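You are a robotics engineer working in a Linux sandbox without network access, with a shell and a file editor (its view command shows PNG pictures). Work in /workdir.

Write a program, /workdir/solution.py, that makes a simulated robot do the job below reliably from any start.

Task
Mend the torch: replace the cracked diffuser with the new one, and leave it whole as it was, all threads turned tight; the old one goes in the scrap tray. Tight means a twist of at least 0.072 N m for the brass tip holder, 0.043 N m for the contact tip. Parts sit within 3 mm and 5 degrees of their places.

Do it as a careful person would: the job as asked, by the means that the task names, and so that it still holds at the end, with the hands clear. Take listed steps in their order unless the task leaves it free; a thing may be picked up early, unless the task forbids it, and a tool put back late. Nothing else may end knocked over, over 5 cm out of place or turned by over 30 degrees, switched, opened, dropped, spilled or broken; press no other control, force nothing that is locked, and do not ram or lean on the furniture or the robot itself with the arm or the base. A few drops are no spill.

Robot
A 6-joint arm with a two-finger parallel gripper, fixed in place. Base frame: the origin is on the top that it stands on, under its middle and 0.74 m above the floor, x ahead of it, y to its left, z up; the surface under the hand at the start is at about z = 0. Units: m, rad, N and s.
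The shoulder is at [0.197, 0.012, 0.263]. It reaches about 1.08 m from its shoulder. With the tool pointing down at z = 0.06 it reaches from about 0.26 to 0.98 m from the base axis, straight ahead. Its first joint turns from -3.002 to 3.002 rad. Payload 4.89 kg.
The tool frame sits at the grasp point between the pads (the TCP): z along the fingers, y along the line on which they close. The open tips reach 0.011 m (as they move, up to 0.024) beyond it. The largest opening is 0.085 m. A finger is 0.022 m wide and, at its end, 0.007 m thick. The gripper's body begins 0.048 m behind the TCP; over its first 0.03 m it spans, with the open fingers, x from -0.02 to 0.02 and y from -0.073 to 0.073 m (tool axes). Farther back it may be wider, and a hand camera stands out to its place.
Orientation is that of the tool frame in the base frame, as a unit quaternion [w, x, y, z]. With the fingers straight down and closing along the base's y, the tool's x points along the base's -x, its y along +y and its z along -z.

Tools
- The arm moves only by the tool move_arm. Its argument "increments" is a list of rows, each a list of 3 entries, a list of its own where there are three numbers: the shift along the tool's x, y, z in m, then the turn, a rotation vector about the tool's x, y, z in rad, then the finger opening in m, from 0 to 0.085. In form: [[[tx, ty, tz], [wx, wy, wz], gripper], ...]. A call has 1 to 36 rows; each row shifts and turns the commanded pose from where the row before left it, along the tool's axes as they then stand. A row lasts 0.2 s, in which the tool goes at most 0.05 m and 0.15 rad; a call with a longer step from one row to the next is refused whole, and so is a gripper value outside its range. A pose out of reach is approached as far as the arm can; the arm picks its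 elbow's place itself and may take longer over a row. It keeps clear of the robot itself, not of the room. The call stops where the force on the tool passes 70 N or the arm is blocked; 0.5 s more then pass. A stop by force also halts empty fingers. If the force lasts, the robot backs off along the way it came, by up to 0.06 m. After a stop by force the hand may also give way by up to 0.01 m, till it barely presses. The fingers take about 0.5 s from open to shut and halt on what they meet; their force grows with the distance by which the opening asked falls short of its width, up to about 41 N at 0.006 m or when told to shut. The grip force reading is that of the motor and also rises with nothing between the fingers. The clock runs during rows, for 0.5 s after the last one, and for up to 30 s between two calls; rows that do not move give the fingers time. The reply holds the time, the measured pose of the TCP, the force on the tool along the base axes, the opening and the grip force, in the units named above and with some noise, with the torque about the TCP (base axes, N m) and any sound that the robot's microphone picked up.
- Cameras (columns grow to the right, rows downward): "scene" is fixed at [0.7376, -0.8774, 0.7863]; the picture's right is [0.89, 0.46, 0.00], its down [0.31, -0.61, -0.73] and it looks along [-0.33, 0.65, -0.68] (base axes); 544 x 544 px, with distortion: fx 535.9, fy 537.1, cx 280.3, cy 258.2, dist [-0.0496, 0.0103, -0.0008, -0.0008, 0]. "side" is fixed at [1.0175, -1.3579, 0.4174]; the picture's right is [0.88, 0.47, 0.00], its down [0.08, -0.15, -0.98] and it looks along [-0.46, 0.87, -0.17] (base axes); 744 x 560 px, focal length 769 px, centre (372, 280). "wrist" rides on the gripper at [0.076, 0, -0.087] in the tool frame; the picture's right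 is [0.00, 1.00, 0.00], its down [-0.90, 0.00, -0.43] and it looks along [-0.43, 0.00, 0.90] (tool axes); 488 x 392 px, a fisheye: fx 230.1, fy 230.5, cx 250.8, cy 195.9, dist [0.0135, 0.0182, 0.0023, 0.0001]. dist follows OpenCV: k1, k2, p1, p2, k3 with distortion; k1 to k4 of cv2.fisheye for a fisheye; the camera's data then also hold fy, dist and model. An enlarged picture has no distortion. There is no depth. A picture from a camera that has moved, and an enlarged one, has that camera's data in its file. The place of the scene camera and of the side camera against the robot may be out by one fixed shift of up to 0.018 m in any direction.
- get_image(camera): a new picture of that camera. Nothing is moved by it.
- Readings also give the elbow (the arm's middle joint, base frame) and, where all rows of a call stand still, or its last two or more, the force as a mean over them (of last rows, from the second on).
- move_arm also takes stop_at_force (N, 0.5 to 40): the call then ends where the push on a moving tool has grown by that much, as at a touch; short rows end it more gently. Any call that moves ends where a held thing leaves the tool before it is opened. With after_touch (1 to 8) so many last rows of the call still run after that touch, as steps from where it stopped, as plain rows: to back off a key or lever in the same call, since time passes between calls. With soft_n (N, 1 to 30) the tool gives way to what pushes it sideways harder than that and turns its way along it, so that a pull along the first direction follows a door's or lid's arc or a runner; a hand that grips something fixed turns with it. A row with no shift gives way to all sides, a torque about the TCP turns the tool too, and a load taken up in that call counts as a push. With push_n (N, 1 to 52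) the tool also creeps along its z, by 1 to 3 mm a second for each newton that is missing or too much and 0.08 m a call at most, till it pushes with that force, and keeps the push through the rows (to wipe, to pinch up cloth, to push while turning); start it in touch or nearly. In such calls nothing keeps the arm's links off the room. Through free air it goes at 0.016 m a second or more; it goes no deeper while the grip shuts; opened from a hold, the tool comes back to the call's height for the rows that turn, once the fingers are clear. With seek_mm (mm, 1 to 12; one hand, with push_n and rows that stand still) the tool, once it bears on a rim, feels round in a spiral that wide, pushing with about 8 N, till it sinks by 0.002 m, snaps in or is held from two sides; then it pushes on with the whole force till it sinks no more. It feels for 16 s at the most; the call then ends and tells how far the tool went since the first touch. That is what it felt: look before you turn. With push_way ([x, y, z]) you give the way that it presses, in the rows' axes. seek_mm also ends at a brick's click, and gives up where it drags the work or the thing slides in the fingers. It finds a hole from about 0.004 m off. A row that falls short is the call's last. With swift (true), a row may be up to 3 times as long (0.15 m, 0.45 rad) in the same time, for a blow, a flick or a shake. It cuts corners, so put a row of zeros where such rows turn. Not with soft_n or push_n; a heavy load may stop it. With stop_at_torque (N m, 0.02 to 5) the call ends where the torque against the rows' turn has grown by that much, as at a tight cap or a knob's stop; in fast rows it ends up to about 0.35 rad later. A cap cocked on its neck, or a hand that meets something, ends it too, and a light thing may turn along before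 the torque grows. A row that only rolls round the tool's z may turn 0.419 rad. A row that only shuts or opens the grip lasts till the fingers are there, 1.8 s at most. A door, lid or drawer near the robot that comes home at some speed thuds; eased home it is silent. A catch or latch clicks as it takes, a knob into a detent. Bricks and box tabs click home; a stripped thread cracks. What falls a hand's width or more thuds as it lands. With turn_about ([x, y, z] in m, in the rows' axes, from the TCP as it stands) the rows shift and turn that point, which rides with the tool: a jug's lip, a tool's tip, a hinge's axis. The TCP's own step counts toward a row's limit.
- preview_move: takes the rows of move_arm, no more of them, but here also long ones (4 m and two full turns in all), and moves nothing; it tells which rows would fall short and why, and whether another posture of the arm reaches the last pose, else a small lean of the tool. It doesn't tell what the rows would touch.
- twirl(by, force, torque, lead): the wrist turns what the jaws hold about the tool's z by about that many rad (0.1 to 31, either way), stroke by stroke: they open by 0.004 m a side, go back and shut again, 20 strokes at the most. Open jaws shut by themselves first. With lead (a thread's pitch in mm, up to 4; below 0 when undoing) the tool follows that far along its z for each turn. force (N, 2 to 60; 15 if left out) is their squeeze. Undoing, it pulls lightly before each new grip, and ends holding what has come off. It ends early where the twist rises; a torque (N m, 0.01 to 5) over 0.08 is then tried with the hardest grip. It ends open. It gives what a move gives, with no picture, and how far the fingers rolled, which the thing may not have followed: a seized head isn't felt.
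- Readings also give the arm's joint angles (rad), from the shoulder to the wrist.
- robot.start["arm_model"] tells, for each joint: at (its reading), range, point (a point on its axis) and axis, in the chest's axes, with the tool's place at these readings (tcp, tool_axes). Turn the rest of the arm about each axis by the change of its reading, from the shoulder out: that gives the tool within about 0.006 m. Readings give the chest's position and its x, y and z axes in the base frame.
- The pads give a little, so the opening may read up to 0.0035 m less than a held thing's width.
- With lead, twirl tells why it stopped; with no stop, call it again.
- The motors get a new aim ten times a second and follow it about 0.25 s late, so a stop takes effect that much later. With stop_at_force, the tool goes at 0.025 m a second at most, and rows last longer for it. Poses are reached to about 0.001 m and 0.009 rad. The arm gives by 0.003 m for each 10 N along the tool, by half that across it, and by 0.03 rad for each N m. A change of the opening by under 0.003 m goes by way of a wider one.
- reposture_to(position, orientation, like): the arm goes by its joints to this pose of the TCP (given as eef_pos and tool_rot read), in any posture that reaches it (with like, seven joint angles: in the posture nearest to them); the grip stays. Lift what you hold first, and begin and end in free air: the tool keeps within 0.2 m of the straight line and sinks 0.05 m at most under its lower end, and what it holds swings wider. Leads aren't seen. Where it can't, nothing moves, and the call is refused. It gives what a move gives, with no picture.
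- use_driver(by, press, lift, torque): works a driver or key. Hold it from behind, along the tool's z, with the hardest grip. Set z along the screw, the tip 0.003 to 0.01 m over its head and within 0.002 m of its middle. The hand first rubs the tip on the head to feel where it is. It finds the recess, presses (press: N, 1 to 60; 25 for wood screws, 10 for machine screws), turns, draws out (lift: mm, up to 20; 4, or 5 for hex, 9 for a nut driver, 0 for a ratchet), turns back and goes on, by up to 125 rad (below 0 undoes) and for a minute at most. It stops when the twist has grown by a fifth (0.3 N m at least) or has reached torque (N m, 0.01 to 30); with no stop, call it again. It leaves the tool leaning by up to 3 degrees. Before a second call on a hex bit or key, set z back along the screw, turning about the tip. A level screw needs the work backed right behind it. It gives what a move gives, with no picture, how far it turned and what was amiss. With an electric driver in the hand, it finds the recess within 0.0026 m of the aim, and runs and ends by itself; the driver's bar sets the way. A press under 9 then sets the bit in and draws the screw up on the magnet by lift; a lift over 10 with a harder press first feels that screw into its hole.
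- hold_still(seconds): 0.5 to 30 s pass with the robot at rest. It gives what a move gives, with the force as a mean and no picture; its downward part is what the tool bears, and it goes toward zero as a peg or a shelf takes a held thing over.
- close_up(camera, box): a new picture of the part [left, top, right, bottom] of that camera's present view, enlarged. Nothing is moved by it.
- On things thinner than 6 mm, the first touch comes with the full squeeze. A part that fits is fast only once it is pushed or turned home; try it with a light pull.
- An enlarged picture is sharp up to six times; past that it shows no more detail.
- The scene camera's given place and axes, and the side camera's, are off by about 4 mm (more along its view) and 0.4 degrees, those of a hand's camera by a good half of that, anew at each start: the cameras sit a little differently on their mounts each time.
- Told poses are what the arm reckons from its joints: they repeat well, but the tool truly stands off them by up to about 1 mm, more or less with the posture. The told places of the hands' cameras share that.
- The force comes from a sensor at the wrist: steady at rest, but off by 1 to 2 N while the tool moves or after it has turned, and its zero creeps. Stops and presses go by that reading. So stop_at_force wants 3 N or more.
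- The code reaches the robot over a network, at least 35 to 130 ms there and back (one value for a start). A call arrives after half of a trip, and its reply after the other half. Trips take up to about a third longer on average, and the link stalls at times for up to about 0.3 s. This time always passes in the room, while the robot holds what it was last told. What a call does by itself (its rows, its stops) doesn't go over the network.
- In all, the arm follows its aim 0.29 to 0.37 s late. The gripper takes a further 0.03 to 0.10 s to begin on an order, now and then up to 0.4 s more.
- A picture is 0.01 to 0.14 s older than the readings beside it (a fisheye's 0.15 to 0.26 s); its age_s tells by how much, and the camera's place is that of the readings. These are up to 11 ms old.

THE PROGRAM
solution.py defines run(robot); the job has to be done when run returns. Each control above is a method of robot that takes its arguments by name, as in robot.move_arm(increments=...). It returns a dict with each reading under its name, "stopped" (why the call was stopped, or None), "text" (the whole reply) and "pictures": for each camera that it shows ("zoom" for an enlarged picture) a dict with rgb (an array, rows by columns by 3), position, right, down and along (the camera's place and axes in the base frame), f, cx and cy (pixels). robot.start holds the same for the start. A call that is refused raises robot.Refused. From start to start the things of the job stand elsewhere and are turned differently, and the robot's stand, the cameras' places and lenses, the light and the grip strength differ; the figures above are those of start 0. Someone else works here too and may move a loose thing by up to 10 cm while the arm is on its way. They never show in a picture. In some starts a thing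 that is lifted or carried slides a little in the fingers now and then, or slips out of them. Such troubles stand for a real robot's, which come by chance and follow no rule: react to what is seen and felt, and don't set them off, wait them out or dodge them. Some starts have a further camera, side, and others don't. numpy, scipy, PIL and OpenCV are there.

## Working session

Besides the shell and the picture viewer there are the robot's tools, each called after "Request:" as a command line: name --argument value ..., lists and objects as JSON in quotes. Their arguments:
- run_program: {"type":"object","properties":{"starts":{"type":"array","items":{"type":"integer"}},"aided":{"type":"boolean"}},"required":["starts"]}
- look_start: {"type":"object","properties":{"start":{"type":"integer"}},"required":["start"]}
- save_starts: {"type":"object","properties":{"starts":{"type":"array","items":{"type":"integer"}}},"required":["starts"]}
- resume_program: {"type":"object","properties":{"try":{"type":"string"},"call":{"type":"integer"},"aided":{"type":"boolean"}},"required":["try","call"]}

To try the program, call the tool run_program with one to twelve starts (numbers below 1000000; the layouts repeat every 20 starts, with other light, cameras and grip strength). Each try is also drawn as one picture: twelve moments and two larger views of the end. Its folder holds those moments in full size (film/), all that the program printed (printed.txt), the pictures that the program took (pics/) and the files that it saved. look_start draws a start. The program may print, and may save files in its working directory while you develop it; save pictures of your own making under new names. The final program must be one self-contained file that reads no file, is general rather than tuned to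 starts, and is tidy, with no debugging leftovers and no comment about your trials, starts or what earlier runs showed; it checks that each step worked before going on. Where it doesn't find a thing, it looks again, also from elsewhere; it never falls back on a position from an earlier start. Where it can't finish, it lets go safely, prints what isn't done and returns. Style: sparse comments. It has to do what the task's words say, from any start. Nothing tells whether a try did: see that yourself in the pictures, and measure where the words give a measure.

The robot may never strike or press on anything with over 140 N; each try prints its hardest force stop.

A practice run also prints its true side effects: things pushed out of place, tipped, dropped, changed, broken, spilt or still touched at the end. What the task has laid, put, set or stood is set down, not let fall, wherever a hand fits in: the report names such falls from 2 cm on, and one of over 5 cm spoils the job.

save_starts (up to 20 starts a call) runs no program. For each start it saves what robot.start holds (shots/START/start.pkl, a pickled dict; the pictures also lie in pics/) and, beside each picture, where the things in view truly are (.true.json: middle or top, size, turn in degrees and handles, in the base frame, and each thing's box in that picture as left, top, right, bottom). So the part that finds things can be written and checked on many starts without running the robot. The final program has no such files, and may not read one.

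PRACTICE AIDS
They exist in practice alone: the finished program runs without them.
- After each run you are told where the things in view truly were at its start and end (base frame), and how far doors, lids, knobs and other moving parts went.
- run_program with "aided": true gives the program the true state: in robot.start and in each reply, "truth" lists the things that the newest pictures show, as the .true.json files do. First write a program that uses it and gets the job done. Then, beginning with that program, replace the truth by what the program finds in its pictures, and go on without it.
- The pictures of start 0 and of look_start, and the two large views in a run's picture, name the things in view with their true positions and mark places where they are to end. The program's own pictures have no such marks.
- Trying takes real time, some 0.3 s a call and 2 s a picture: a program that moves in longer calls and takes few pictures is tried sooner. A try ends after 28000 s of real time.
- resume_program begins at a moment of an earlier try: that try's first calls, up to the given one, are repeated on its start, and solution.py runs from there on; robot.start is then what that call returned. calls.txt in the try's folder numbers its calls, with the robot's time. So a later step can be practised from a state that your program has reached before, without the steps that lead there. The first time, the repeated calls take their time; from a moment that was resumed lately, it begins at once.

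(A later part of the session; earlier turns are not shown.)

```bash
cd /workdir && ls && wc -l src/*.py && cat src/a_vision.py
```

```text
__pycache__
build.sh
dev
pics
runs
shots
solution.py
src
start0
  284 src/a_vision.py
  152 src/b_hand.py
  661 src/c_job.py
 1097 total
"""Mends the torch: takes its head apart, swaps the diffuser and builds the head up again."""
from dataclasses import dataclass

import cv2
import numpy as np
from scipy import ndimage, optimize
from scipy.spatial.transform import Rotation

UP = np.array([0.0, 0.0, 1.0])
FINGERTIP = 0.024
PITCH = 0.00125
THREAD = 0.005
SNAP = 0.01
SURVEY_Z = 0.38


class Trouble(Exception):
    """A step did not work."""


class Slipped(Trouble):
    """The held part is gone."""


@dataclass(frozen=True)
class Part:
    name: str
    colours: tuple
    outline: tuple  # (height over the foot, radius)
    seat: float  # height of the foot on the torch
    post: float  # top of what it is lifted over
    hold: float  # height of the TCP over the foot in a grip
    widths: tuple  # least and greatest opening in a good grip

    @property
    def height(self):
        return self.outline[-1][0]

    @property
    def radius(self):
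        return self.outline[0][1]

    @property
    def opening(self):
        return 2 * self.radius + 0.022

    @property
    def slack(self):
        """The misfit in mm up to which a patch may be this part; less for colours that other things share."""
        return 3.2 if self.colours[0] in ('pale', 'brown') else 5 + 60 * self.height


NOZZLE = Part('nozzle', ('copper',), ((0, 0.014), (0.076, 0.014), (0.092, 0.0107)), 0.089, 0.18, 0.071, (0.0245, 0.03))
GUARD = Part('spatter guard', ('red',), ((0, 0.011), (0.026, 0.011)), 0.133, 0.18, 0.03, (0.0192, 0.0235))
HOLDER = Part('tip holder', ('yellow', 'copper'), ((0, 0.0087), (0.012, 0.0087), (0.038, 0.005), (0.047, 0.0031)),
              0.133, 0.143, 0.0255, (0.0145, 0.0192))
RING = Part('insulator ring', ('green',), ((0, 0.01), (0.008, 0.01)), 0.125, 0.143, 0.0255, (0.0175, 0.0215))
OLD = Part('cracked diffuser', ('brown',), ((0, 0.01), (0.02, 0.01)), 0.105, 0.143, 0.029, (0.017, 0.0225))
NEW = Part('new diffuser', ('pale',), ((0, 0.01), (0.02, 0.01)), 0.105, 0.143, 0.029, (0.017, 0.0215))
TORCH_TOP = NOZZLE.seat + NOZZLE.height


@dataclass
class Sighting:
    xy: np.ndarray  # the part's middle
    way: float | None  # heading from foot to top where it lies, None where it stands
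    misfit: float


def heading(angle):
    return np.array([np.cos(angle), np.sin(angle)])


def wrap(angle):
    return (angle + np.pi) % (2 * np.pi) - np.pi


def circle(radius, z=0.0, n=16):
    t = np.arange(n) * 2 * np.pi / n
    return np.stack([radius * np.cos(t), radius * np.sin(t), np.full(n, z)], -1)


def at(xy, z):
    return np.array([xy[0], xy[1], z], float)


def apart(p, q):
    return float(np.linalg.norm(np.asarray(p)[:2] - np.asarray(q)[:2]))


class Grid:
    """A square patch of the table, seen from above."""

    def __init__(self, middle, half, cell):
        steps = np.arange(-half, half + cell / 2, cell)
        self.cell = cell
        self.xy = np.stack(np.meshgrid(middle[0] + steps, middle[1] + steps, indexing='ij'), -1)

    def points(self, z):
        return np.dstack([self.xy, np.full(self.xy.shape[:2], z)])

    def distance(self, xy):
        return np.linalg.norm(self.xy - np.asarray(xy)[:2], axis=-1)

    def distance_to(self, mask):
        """Signed distance to the cells of the mask."""
        if not mask.any():
            return np.full(mask.shape, 1.0)
        return (ndimage.distance_transform_edt(~mask) - ndimage.distance_transform_edt(mask)) * self.cell

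    def larger(self, mask, area):
        """The patches of the mask that cover more than this area."""
        labels, _ = ndimage.label(mask)
        return mask & (np.bincount(labels.ravel()) * self.cell**2 > area)[labels]

    def value(self, layer, xy):
        index = np.round((np.asarray(xy)[..., :2] - self.xy[0, 0]) / self.cell).astype(int)
        index = index.clip(0, len(layer) - 1)
        return layer[index[..., 0], index[..., 1]]

    def peak(self, score):
        index = np.unravel_index(np.argmax(score), score.shape)
        return self.xy[index].copy(), float(score[index])


class View:
    """One picture with its camera, and its pixels sorted by colour against the table's wood."""

    def __init__(self, picture, wood=None, shift=0.0):
        self.camera = picture
        self.rgb = np.asarray(picture['rgb'])
        self.origin = np.array(picture['position'], float) + shift
        self.axes = np.array([picture['right'], picture['down'], picture['along']], float)
        log = np.log(cv2.GaussianBlur(self.rgb.astype(np.float32), (0, 0), 0.7) + 6)
        a, b, light = log[..., 0] - log[..., 1], log[..., 2] - log[..., 1], log.max(2)
        woody = (a > 0.12) & (a < 0.45) & (b > -0.6) & (b < -0.15) & (light > 4.2)
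        if wood is None:
            wood = (np.median(a[woody]), np.median(b[woody])) if woody.any() else (0.22, -0.3)
        self.wood = wood
        level = np.median(light[woody]) if woody.mean() > 0.1 else np.percentile(light, 70)
        a, b, light = a - wood[0], b - wood[1], light - level
        yellow = (b < -0.45 - 0.5 * np.maximum(a - 0.2, 0)) & (a > -0.15) & (light > -1.8)
        red = (a > 0.55) & (b > -0.08) & (light > -1.6)
        self.colours = {
            'wood': (abs(a - 0.02) < 0.11) & (abs(b + 0.02) < 0.15) & (a + 0.7 * b > -0.07) & (light > -0.8),
            'copper': (a > 0.22) & (b < -0.12) & (light > -1.8) & ~yellow,
            'yellow': yellow,
            'red': red,
            'green': (a < -0.35) & (b < 0.1) & (light > -2.0),
            'blue': (a < -0.33) & (b > 0.42) & (light > -1.6),
            'white': (a < -0.1) & (a > -0.36) & (b > 0.11) & (light > -0.45),
            'pale': (a < -0.045) & (a > -0.36) & (b > 0.06) & (light > -1.2),
            'brown': (a > -0.02) & (a < 0.35) & (abs(b) < 0.22) & (light < -0.75) & (light > -2.4),
            'dark': light < -1.3,
        }

    def project(self, points):
        cam = self.camera
        x, y, z = np.moveaxis((np.asarray(points, float) - self.origin) @ self.axes.T, -1, 0)
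        k = cam.get('dist')
        if cam.get('model') == 'fisheye':
            r = np.hypot(x, y) + 1e-12
            t = np.minimum(np.arctan2(r, z), 1.6)
            s = t * (1 + k[0] * t**2 + k[1] * t**4 + k[2] * t**6 + k[3] * t**8) / r
            u, v = x * s, y * s
        else:
            z = np.maximum(z, 1e-3)
            u, v = x / z, y / z
            if k is not None:
                r2 = np.minimum(u * u + v * v, 1.5)
                s = 1 + k[0] * r2 + k[1] * r2**2 + k[4] * r2**3
                u, v = u * s, v * s
        return np.stack([cam['cx'] + cam['f'] * u, cam['cy'] + cam.get('fy', cam['f']) * v], -1)

    def blank(self, points):
        """Leaves out the finger-like colours where a convex body with these corners is seen."""
        cover = np.zeros(self.rgb.shape[:2], np.uint8)
        cv2.fillConvexPoly(cover, cv2.convexHull(self.project(points).clip(-2e4, 2e4).astype(np.int32)), 1)
        for colour in ('white', 'pale', 'brown'):
            self.colours[colour][cover > 0] = False

    def mask(self, *colours):
        return np.any([self.colours[c] for c in colours], 0)

    def sample(self, points, *colours):
        """How far each point shows one of the colours, from 0 to 1."""
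        uv = self.project(points).clip(-1e4, 1e4).astype(np.float32)
        return cv2.remap(self.mask(*colours).astype(np.float32), uv[..., 0], uv[..., 1], cv2.INTER_LINEAR)


def find_torch(views, grid):
    """An upright copper column on a blue plate, with bare table round it."""
    foot = grid.points(0)
    total = 0
    for view in views:
        def share(offsets, *colours):
            return np.mean([view.sample(foot + o, *colours) for o in offsets], 0)
        column = np.vstack([circle(0.008, z, 4) for z in (0.1, 0.125, 0.15, 0.175)])
        total = total + (share(column, 'copper') ** 2
                         * np.minimum(share(circle(0.035, 0.005, 12), 'blue') + 0.05, 0.3) / 0.3
                         * np.minimum(share(circle(0.07, 0, 8), 'wood'), 0.5) / 0.5)
    return grid.peak(ndimage.uniform_filter(total, 3))


def beyond_tray(offset, angle):
    return np.maximum(abs(offset @ heading(angle)) - 0.06, abs(offset @ heading(angle + np.pi / 2)) - 0.045)


def find_tray(views, grid):
    """A pale rectangle with table round it: its middle, its heading and how well it fits."""
    points = grid.points(0.015)
    pale = np.mean([v.sample(points, 'white') - v.sample(points, 'wood') for v in views], 0)
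    local = Grid((0, 0), 0.09, grid.cell).xy
    best = (None, 0.0, -1.0)
    for angle in np.arange(0, np.pi, np.pi / 18):
        out = beyond_tray(local, angle)
        inside, outside = out < -0.004, (out > 0.004) & (out < 0.02)
        score = np.minimum(cv2.filter2D(pale, -1, inside / inside.sum()),
                           cv2.filter2D(pale, -1, -1.0 * outside / outside.sum()) + 0.3)
        xy, fit = grid.peak(score + 0.5 * cv2.filter2D(pale, -1, inside / inside.sum() - outside / outside.sum()))
        if fit > best[2]:
            best = (xy, angle, fit)
    return best


def find_mouth(view, near):
    """The middle of the nozzle's top: a bright tip in a dark gap in a bright rim."""
    grid = Grid(near, 0.03, 0.0002)
    uv = view.project(grid.points(TORCH_TOP)).astype(np.float32)
    light = np.sqrt(view.rgb[..., 0].astype(np.float32) / 255)
    light = cv2.remap(light, uv[..., 0], uv[..., 1], cv2.INTER_LINEAR, borderMode=cv2.BORDER_REPLICATE)
    r = Grid((0, 0), 0.011, grid.cell).distance((0, 0))
    tip, gap, rim = (cv2.filter2D(light, -1, zone / zone.sum())
                     for zone in (r < 0.003, (r > 0.0034) & (r < 0.0086), (r > 0.009) & (r < 0.0106)))
    return grid.peak(np.minimum(tip, rim) + 0.5 * (tip + rim) - 2 * gap)


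def cast(points, origin, z):
    """Where the points appear on the level z, seen from origin."""
    rays = points - origin
    return (origin + rays * ((z - origin[2]) / rays[:, 2:]))[:, :2]


def body(part, xy, way):
    points = np.vstack([circle(r, z, 20) for z, r in part.outline])
    if way is None:
        return points + at(xy, 0)
    along = points[:, 2:] - part.height / 2
    return (at(xy, part.radius) + along * at(heading(way), 0)
            + points[:, :1] * at(heading(way + np.pi / 2), 0) + points[:, 1:2] * UP)


def find_part(view, part, grid, barred=None):
    """Fits the part's outline, standing and lying, to each patch of its colours; best fit first."""
    level = part.radius
    mask = view.sample(grid.points(level), *part.colours) > 0.5
    if barred is not None:
        mask &= ~barred
    gap = 2 * int(0.0015 / grid.cell) + 1
    speck = 2 * int(0.0005 / grid.cell) + 1
    mask = cv2.morphologyEx(mask.astype(np.uint8), cv2.MORPH_OPEN, np.ones((speck, speck)))
    mask = cv2.morphologyEx(mask, cv2.MORPH_CLOSE, np.ones((gap, gap)))
    count, labels, stats, _ = cv2.connectedComponentsWithStats(mask)
    sides = circle(1, n=32)[:, :2].T
    found = []
    for label in range(1, count):
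        area = stats[label, cv2.CC_STAT_AREA] * grid.cell**2
        if not 6e-5 < area < 12 * part.radius * (part.height + part.radius):
            continue
        patch = grid.xy[labels == label]
        reach = (patch @ sides).max(0) + grid.cell / 2

        def misfit(x):
            shape = body(part, x[:2], x[2] if len(x) > 2 else None)
            return ((cast(shape, view.origin, level) @ sides).max(0) - reach) * 1000

        middle = patch.mean(0)
        guesses = [middle] + [np.append(middle, way) for way in np.arange(0, 2 * np.pi, np.pi / 3)]
        fits = [optimize.least_squares(misfit, x, x_scale=[0.001, 0.001, 0.1][:len(x)], max_nfev=12) for x in guesses]
        errors = [np.std(f.fun) + 0.5 * abs(np.mean(f.fun)) for f in fits]
        best = int(np.argmin(np.array(errors) + 400 * grid.cell * (np.arange(len(errors)) > 0)))
        x = fits[best].x
        found.append(Sighting(x[:2], x[2] if best else None, errors[best]))
    return sorted(found, key=lambda s: s.misfit)
```

```bash
cd /workdir && cat src/b_hand.py && cat build.sh dev/from.sh dev/sum.sh dev/trace.py dev/off.py
```

```text
def frame(yaw, tilt=0.0):
    """Tool axes. Untilted, the fingers point down and the camera stands opposite the heading yaw."""
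    return Rotation.from_euler('ZY', [yaw, np.pi + tilt]).as_matrix()


class Hand:
    """The arm and its gripper. Rows are steps from the pose last asked for, so that pose is kept."""

    ROLL = 2.95

    def __init__(self, robot):
        self.robot = robot
        self.load = None
        self.read(robot.start)
        self.anchor()
        self.opening = min(self.width, 0.085)
        self.pivot = np.add(robot.start['arm_model']['point'][0], robot.start['chest position'])[:2]
        self.sideways = (self.p[:2] - self.pivot) @ heading(self.joints[0] + np.pi / 2)
        self.lens = self.wood = None
        self.camera_shift = np.zeros(3)

    def read(self, reply):
        self.p = np.array(reply['eef_pos'], float)
        self.R = Rotation.from_quat(np.roll(reply['tool_rot'], -1)).as_matrix()
        self.width = reply['width']
        self.force = np.array(reply['force'], float)
        self.twist = reply['torque'][2]
        self.joints = list(reply['joint angles'])
        self.roll = self.joints[-1]

    def anchor(self):
        """Counts further steps from the measured pose."""
        self.aim, self.aim_R = self.p.copy(), self.R.copy()
        self.yaw = self.joints[0] - self.roll
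        self.yaw += wrap(np.arctan2(-self.R[0, 1], self.R[1, 1]) - self.yaw)
        self.tilt = 0.0 if self.R[2, 2] < -0.998 else np.arctan2(self.R[2, 0], -self.R[2, 2])
        self.exact = False

    def realign(self):
        """After a stop the robot's aim is only roughly known; this sets it anew, in free air."""
        if not self.exact:
            self.aim_R = frame(self.yaw, self.tilt)
            turn = np.roll(Rotation.from_matrix(self.aim_R).as_quat(), 1)
            self.check(self.robot.reposture_to(position=self.aim.tolist(), orientation=turn.tolist(), like=self.joints))
            self.exact = True

    def middle_yaw(self, xy):
        """The yaw at which the wrist stands in the middle of its range there."""
        x, y = np.asarray(xy)[:2] - self.pivot
        return np.arctan2(y, x) - np.arcsin(np.clip(self.sideways / np.hypot(x, y), -1, 1))

    def reaches(self, xy, far=0.88):
        return 0.3 < apart(xy, self.pivot) < far

    def check(self, reply, may_stop=False):
        """Takes in a reply and tells whether the call was stopped."""
        self.read(reply)
        stopped = reply['stopped']
        if self.load and ('left the tool' in str(stopped) or self.width < self.least):
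            part, self.load = self.load, None
            self.anchor()
            raise Slipped(f'the {part.name} slipped out')
        if stopped and not may_stop:
            self.anchor()
            raise Trouble('the arm was stopped on its way')
        return bool(stopped)

    def send(self, rows, **stops):
        for i in range(0, len(rows), 36):
            if self.check(self.robot.move_arm(increments=rows[i:i + 36], **stops), bool(stops)):
                return True
        if np.linalg.norm(self.p - self.aim) > 0.007 or np.linalg.norm(self.R - self.aim_R) > 0.1:
            self.anchor()
            raise Trouble('the arm fell short of its aim')
        return False

    def row(self, shift=(0, 0, 0), turn=(0, 0, 0)):
        return [[float(v) for v in shift], [float(v) for v in turn], float(self.opening)]

    def go(self, p=None, yaw=None, tilt=None, step=0.04, rest=0, **stops):
        start = self.aim
        p = start if p is None else np.asarray(p, float)
        angles = np.array([self.yaw, self.tilt])
        change = np.array([self.yaw if yaw is None else yaw, self.tilt if tilt is None else tilt]) - angles
        n = int(max(1, np.ceil(np.linalg.norm(p - start) / step), np.ceil(np.linalg.norm(change) / 0.12)))
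        path = [self.aim_R] + [frame(*(angles + change * (i + 1) / n)) for i in range(n)]
        rows = [self.row(a.T @ (p - start) / n, Rotation.from_matrix(a.T @ b).as_rotvec()) for a, b in zip(path, path[1:])]
        self.aim, self.aim_R = p, path[-1]
        self.yaw, self.tilt = angles + change
        stopped = self.send(rows + [self.row()] * rest, **stops)
        if stopped:
            way = (p - start) / max(np.linalg.norm(p - start), 1e-9)
            self.aim = start + way * ((self.p - start) @ way)
            self.exact = False
        return stopped

    def to_height(self, z, **options):
        return self.go(at(self.aim, z), **options)

    def touch(self, z, force=4):
        """Goes down to z at most; true if it met something."""
        return self.to_height(z, stop_at_force=force)

    def spin(self, angle, rate=0.4, **stops):
        """Rolls on the spot, anticlockwise from above; true if it was stopped."""
        n = int(max(1, np.ceil(abs(angle) / rate)))
        self.yaw += angle
        self.aim_R = self.aim_R @ Rotation.from_rotvec([0, 0, -angle]).as_matrix()
        stopped = self.send([self.row(turn=(0, 0, -angle / n))] * n, **stops)
        if stopped:
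            self.anchor()
        return stopped

    def set_fingers(self, opening):
        self.load = None
        self.opening = opening
        self.send([self.row()])

    def grasp(self, part, widths=None):
        """Shuts the fingers; true if they hold something as wide as the part."""
        self.set_fingers(0.0)
        least, most = widths or part.widths
        if least < self.width < most:
            self.load, self.least = part, min(least, self.width - 0.004)
        return self.load is not None

    def look(self):
        picture = self.robot.get_image(camera='wrist')['pictures']['wrist']
        self.lens = dict(picture, position=(np.array(picture['position']) - self.p) @ self.R,
                         **{k: np.array(picture[k]) @ self.R for k in ('right', 'down', 'along')})
        return self.view(picture)

    def look_closely(self, point, half):
        local = (point - self.p) @ self.R
        lens = View(self.lens)
        middle = lens.project(local)
        size = half / np.linalg.norm(local - lens.origin) * self.lens['f']
        corner = np.clip(middle - size, 0, np.array(lens.rgb.shape[1::-1]) - 2 * size)
        box = [int(v) for v in (*corner, *(corner + 2 * size))]
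        picture = self.robot.close_up(camera='wrist', box=box)['pictures']['zoom']
        return self.view(picture)

    def view(self, picture):
        view = View(picture, self.wood, self.R @ self.camera_shift)
        inner = self.width / 2 - 0.003
        finger = np.array([(x, y, z) for x in (-0.014, 0.014) for y, z in (
            (inner, 0.027), (inner + 0.018, 0.027), (inner + 0.035, 0), (0.08, -0.03), (0.08, -0.06), (inner, -0.06))])
        for side in (1, -1):
            view.blank(self.p + (finger * (1, side, 1)) @ self.R.T)
        return view
#!/bin/bash
cd /workdir; cat src/a_vision.py src/b_hand.py src/c_job.py "$@" > solution.py; python3 -m py_compile solution.py && wc -l solution.py
#!/bin/bash
# from.sh run call [extra files]
cd /workdir; echo "_STATE = '$(cat runs/$1/state_$2.txt)'" > /tmp/state.py; shift; shift; ./build.sh dev/trace.py /tmp/state.py "$@"
#!/bin/bash
cd /workdir; grep -v '^ *\. \|find_part\|> is_fast\|> turn_in\|candidates\|> set_down\|> probe\|> inspect\|> locate\|> centre\|> work_down\|> tighten(' runs/$1/dbg.txt | cut -c1-${2:-170} | uniq -c | sed -e 's/^ *1 //'


import sys as _sys, functools as _ft, time as _time, traceback as _tb
_F = open('dbg.txt', 'w', buffering=1)
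_D = [0]; _N = [0]
def _fmt(v):
    if isinstance(v, Part): return v.name
    if isinstance(v, Sighting): return 'S(%.4f %.4f way=%s mis=%.2f)' % (*v.xy, None if v.way is None else round(float(v.way), 2), v.misfit)
    if isinstance(v, (float, np.floating)): return '%.4f' % v
    if isinstance(v, np.ndarray): return str(np.round(v, 4).tolist()) if v.size < 5 else 'arr'
    if isinstance(v, (list, tuple)): return '[' + ','.join(_fmt(x) for x in v[:6]) + ']'
    if isinstance(v, (View, Grid, Job, Table, Hand)): return ''
    return str(v)
def _wrap(f, name, enter=True):
    @_ft.wraps(f)
    def g(*a, **k):
        s = name + '(' + ' '.join(_fmt(x) for x in a).strip() + ')'
        if enter: print(' ' * _D[0] + '> ' + s, file=_F)
        _D[0] += 1
        try: r = f(*a, **k)
        except BaseException as e:
            print(' ' * (_D[0] - 1) + '! ' + name, repr(e), file=_F); raise
        finally: _D[0] -= 1
        if r is not None or name in ('probe', 'inspect', 'locate'): print(' ' * _D[0] + '< ' + s + ' = ' + _fmt(r), file=_F)
        return r
    return g
for _n, _f in list(vars(Job).items()):
    if callable(_f) and _n not in ('__init__', 'travel', 'over_torch', 'axis_point', 'grip_height', 'wind', 'best_yaw', 'regrip', 'overview'):
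        setattr(Job, _n, _wrap(_f, _n))
for _n in ('find_torch', 'find_tray', 'find_mouth', 'find_part'):
    globals()[_n] = _wrap(globals()[_n], _n, False)
_SKIP = ('time_s','eef_pos','tool_rot','force','torque','width','grasp_force','joint angles','elbow','chest position','chest axes', 'mean force', "joints allow a turn about the tool's z of")
class _Proxy:
    def __init__(s, robot): s._r = robot; s.start = robot.start; s.Refused = robot.Refused
    def __getattr__(s, n):
        f = getattr(s._r, n)
        def g(**k):
            r = f(**k); _N[0] += 1
            fr = _sys._getframe(1); names = []
            while fr and len(names) < 3:
                if fr.f_code.co_name not in ('g', 'send', 'go', '<genexpr>', 'to_height'): names.append(fr.f_code.co_name)
                fr = fr.f_back
            if 'eef_pos' not in r: print(' ' * _D[0] + '. #%d picture' % _N[0], file=_F)
            else:
                ex = [l[:60] for l in r['text'].split('\n') if l.split(':')[0] not in _SKIP and n == 'move_arm']
                print(' ' * _D[0] + '. #%d t%.0f %s p%s q6 %.2f w%.4f F%s Tz%.3f %s' % (_N[0], r['time_s'], '/'.join(names[:2]), r['eef_pos'], r['joint angles'][-1], r['width'], r['force'], r['torque'][2], ex or ''), file=_F)
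            return r
        return g
import pickle as _pk, zlib as _zl, base64 as _b64
_STATE = None
_PARTS = {p.name: p for p in (NOZZLE, GUARD, HOLDER, RING, OLD, NEW)}
def _dump(job, i):
    t, h = job.table, job.hand
    if t.grid is None: return
    d = dict(i=i, torch=t.torch, tray=t.tray, tray_angle=t.tray_angle, parts={p.name: vars(s) for p, s in t.parts.items()}, taken=t.taken, tall=t.tall < 0,
             rise=job.rise, wood=h.wood, shift=h.camera_shift, lens=dict(h.lens, rgb=np.zeros_like(h.lens['rgb'])))
    open('state_%d.txt' % _N[0], 'w').write(_b64.b64encode(_zl.compress(_pk.dumps(d))).decode())
def _restore(job):
    d = _pk.loads(_zl.decompress(_b64.b64decode(_STATE))); t, h = job.table, job.hand
    t.torch, t.tray, t.tray_angle, t.taken = d['torch'], d['tray'], d['tray_angle'], d['taken']
    t.parts = {_PARTS[k]: Sighting(**v) for k, v in d['parts'].items()}
    t.grid = Grid(t.torch, 0.6, 0.003); t.tall = t.grid.distance_to(d['tall']); t.unmark()
    job.rise, h.wood, h.camera_shift, h.lens = d['rise'], d['wood'], d['shift'], d['lens']
    return d['i']
_plan = plan
def plan(job):
    def one(i, f):
        def g(*a): _dump(job, i); print('== step', i, 'after call', _N[0], file=_F); return f(*a)
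        return g
    steps = [(n, one(i, f), a) for i, (n, f, a) in enumerate(_plan(job))]
    return steps[_restore(job):] if _STATE else steps
_run = run
def run(robot):
    try: _run(_Proxy(robot))
    except Exception:
        print('CRASH'); _tb.print_exc(file=_F); print(_tb.format_exc()[-600:])
import json,glob,sys,os,pickle
from PIL import Image
for _f in ('a_vision','b_hand','c_job'): exec(open(f'/workdir/src/{_f}.py').read())
np.set_printoptions(precision=4,suppress=True,linewidth=200)
def load(f):
    d=json.load(open(f[:-4]+'.json')); d['rgb']=np.array(Image.open(f).convert('RGB')); return d
PAL={'wood':(120,90,50),'pale':(170,170,170),'white':(255,255,255),'copper':(255,120,0),'yellow':(255,255,0),'red':(255,0,0),'green':(0,200,0),'blue':(0,80,255),'brown':(120,0,120)}
def paint(v):
    o=np.zeros_like(v.rgb)
    for k,c in PAL.items(): o[v.colours[k]]=c
    return o
def save(im,f='/tmp/t.png'): Image.fromarray(im).save(f)
```

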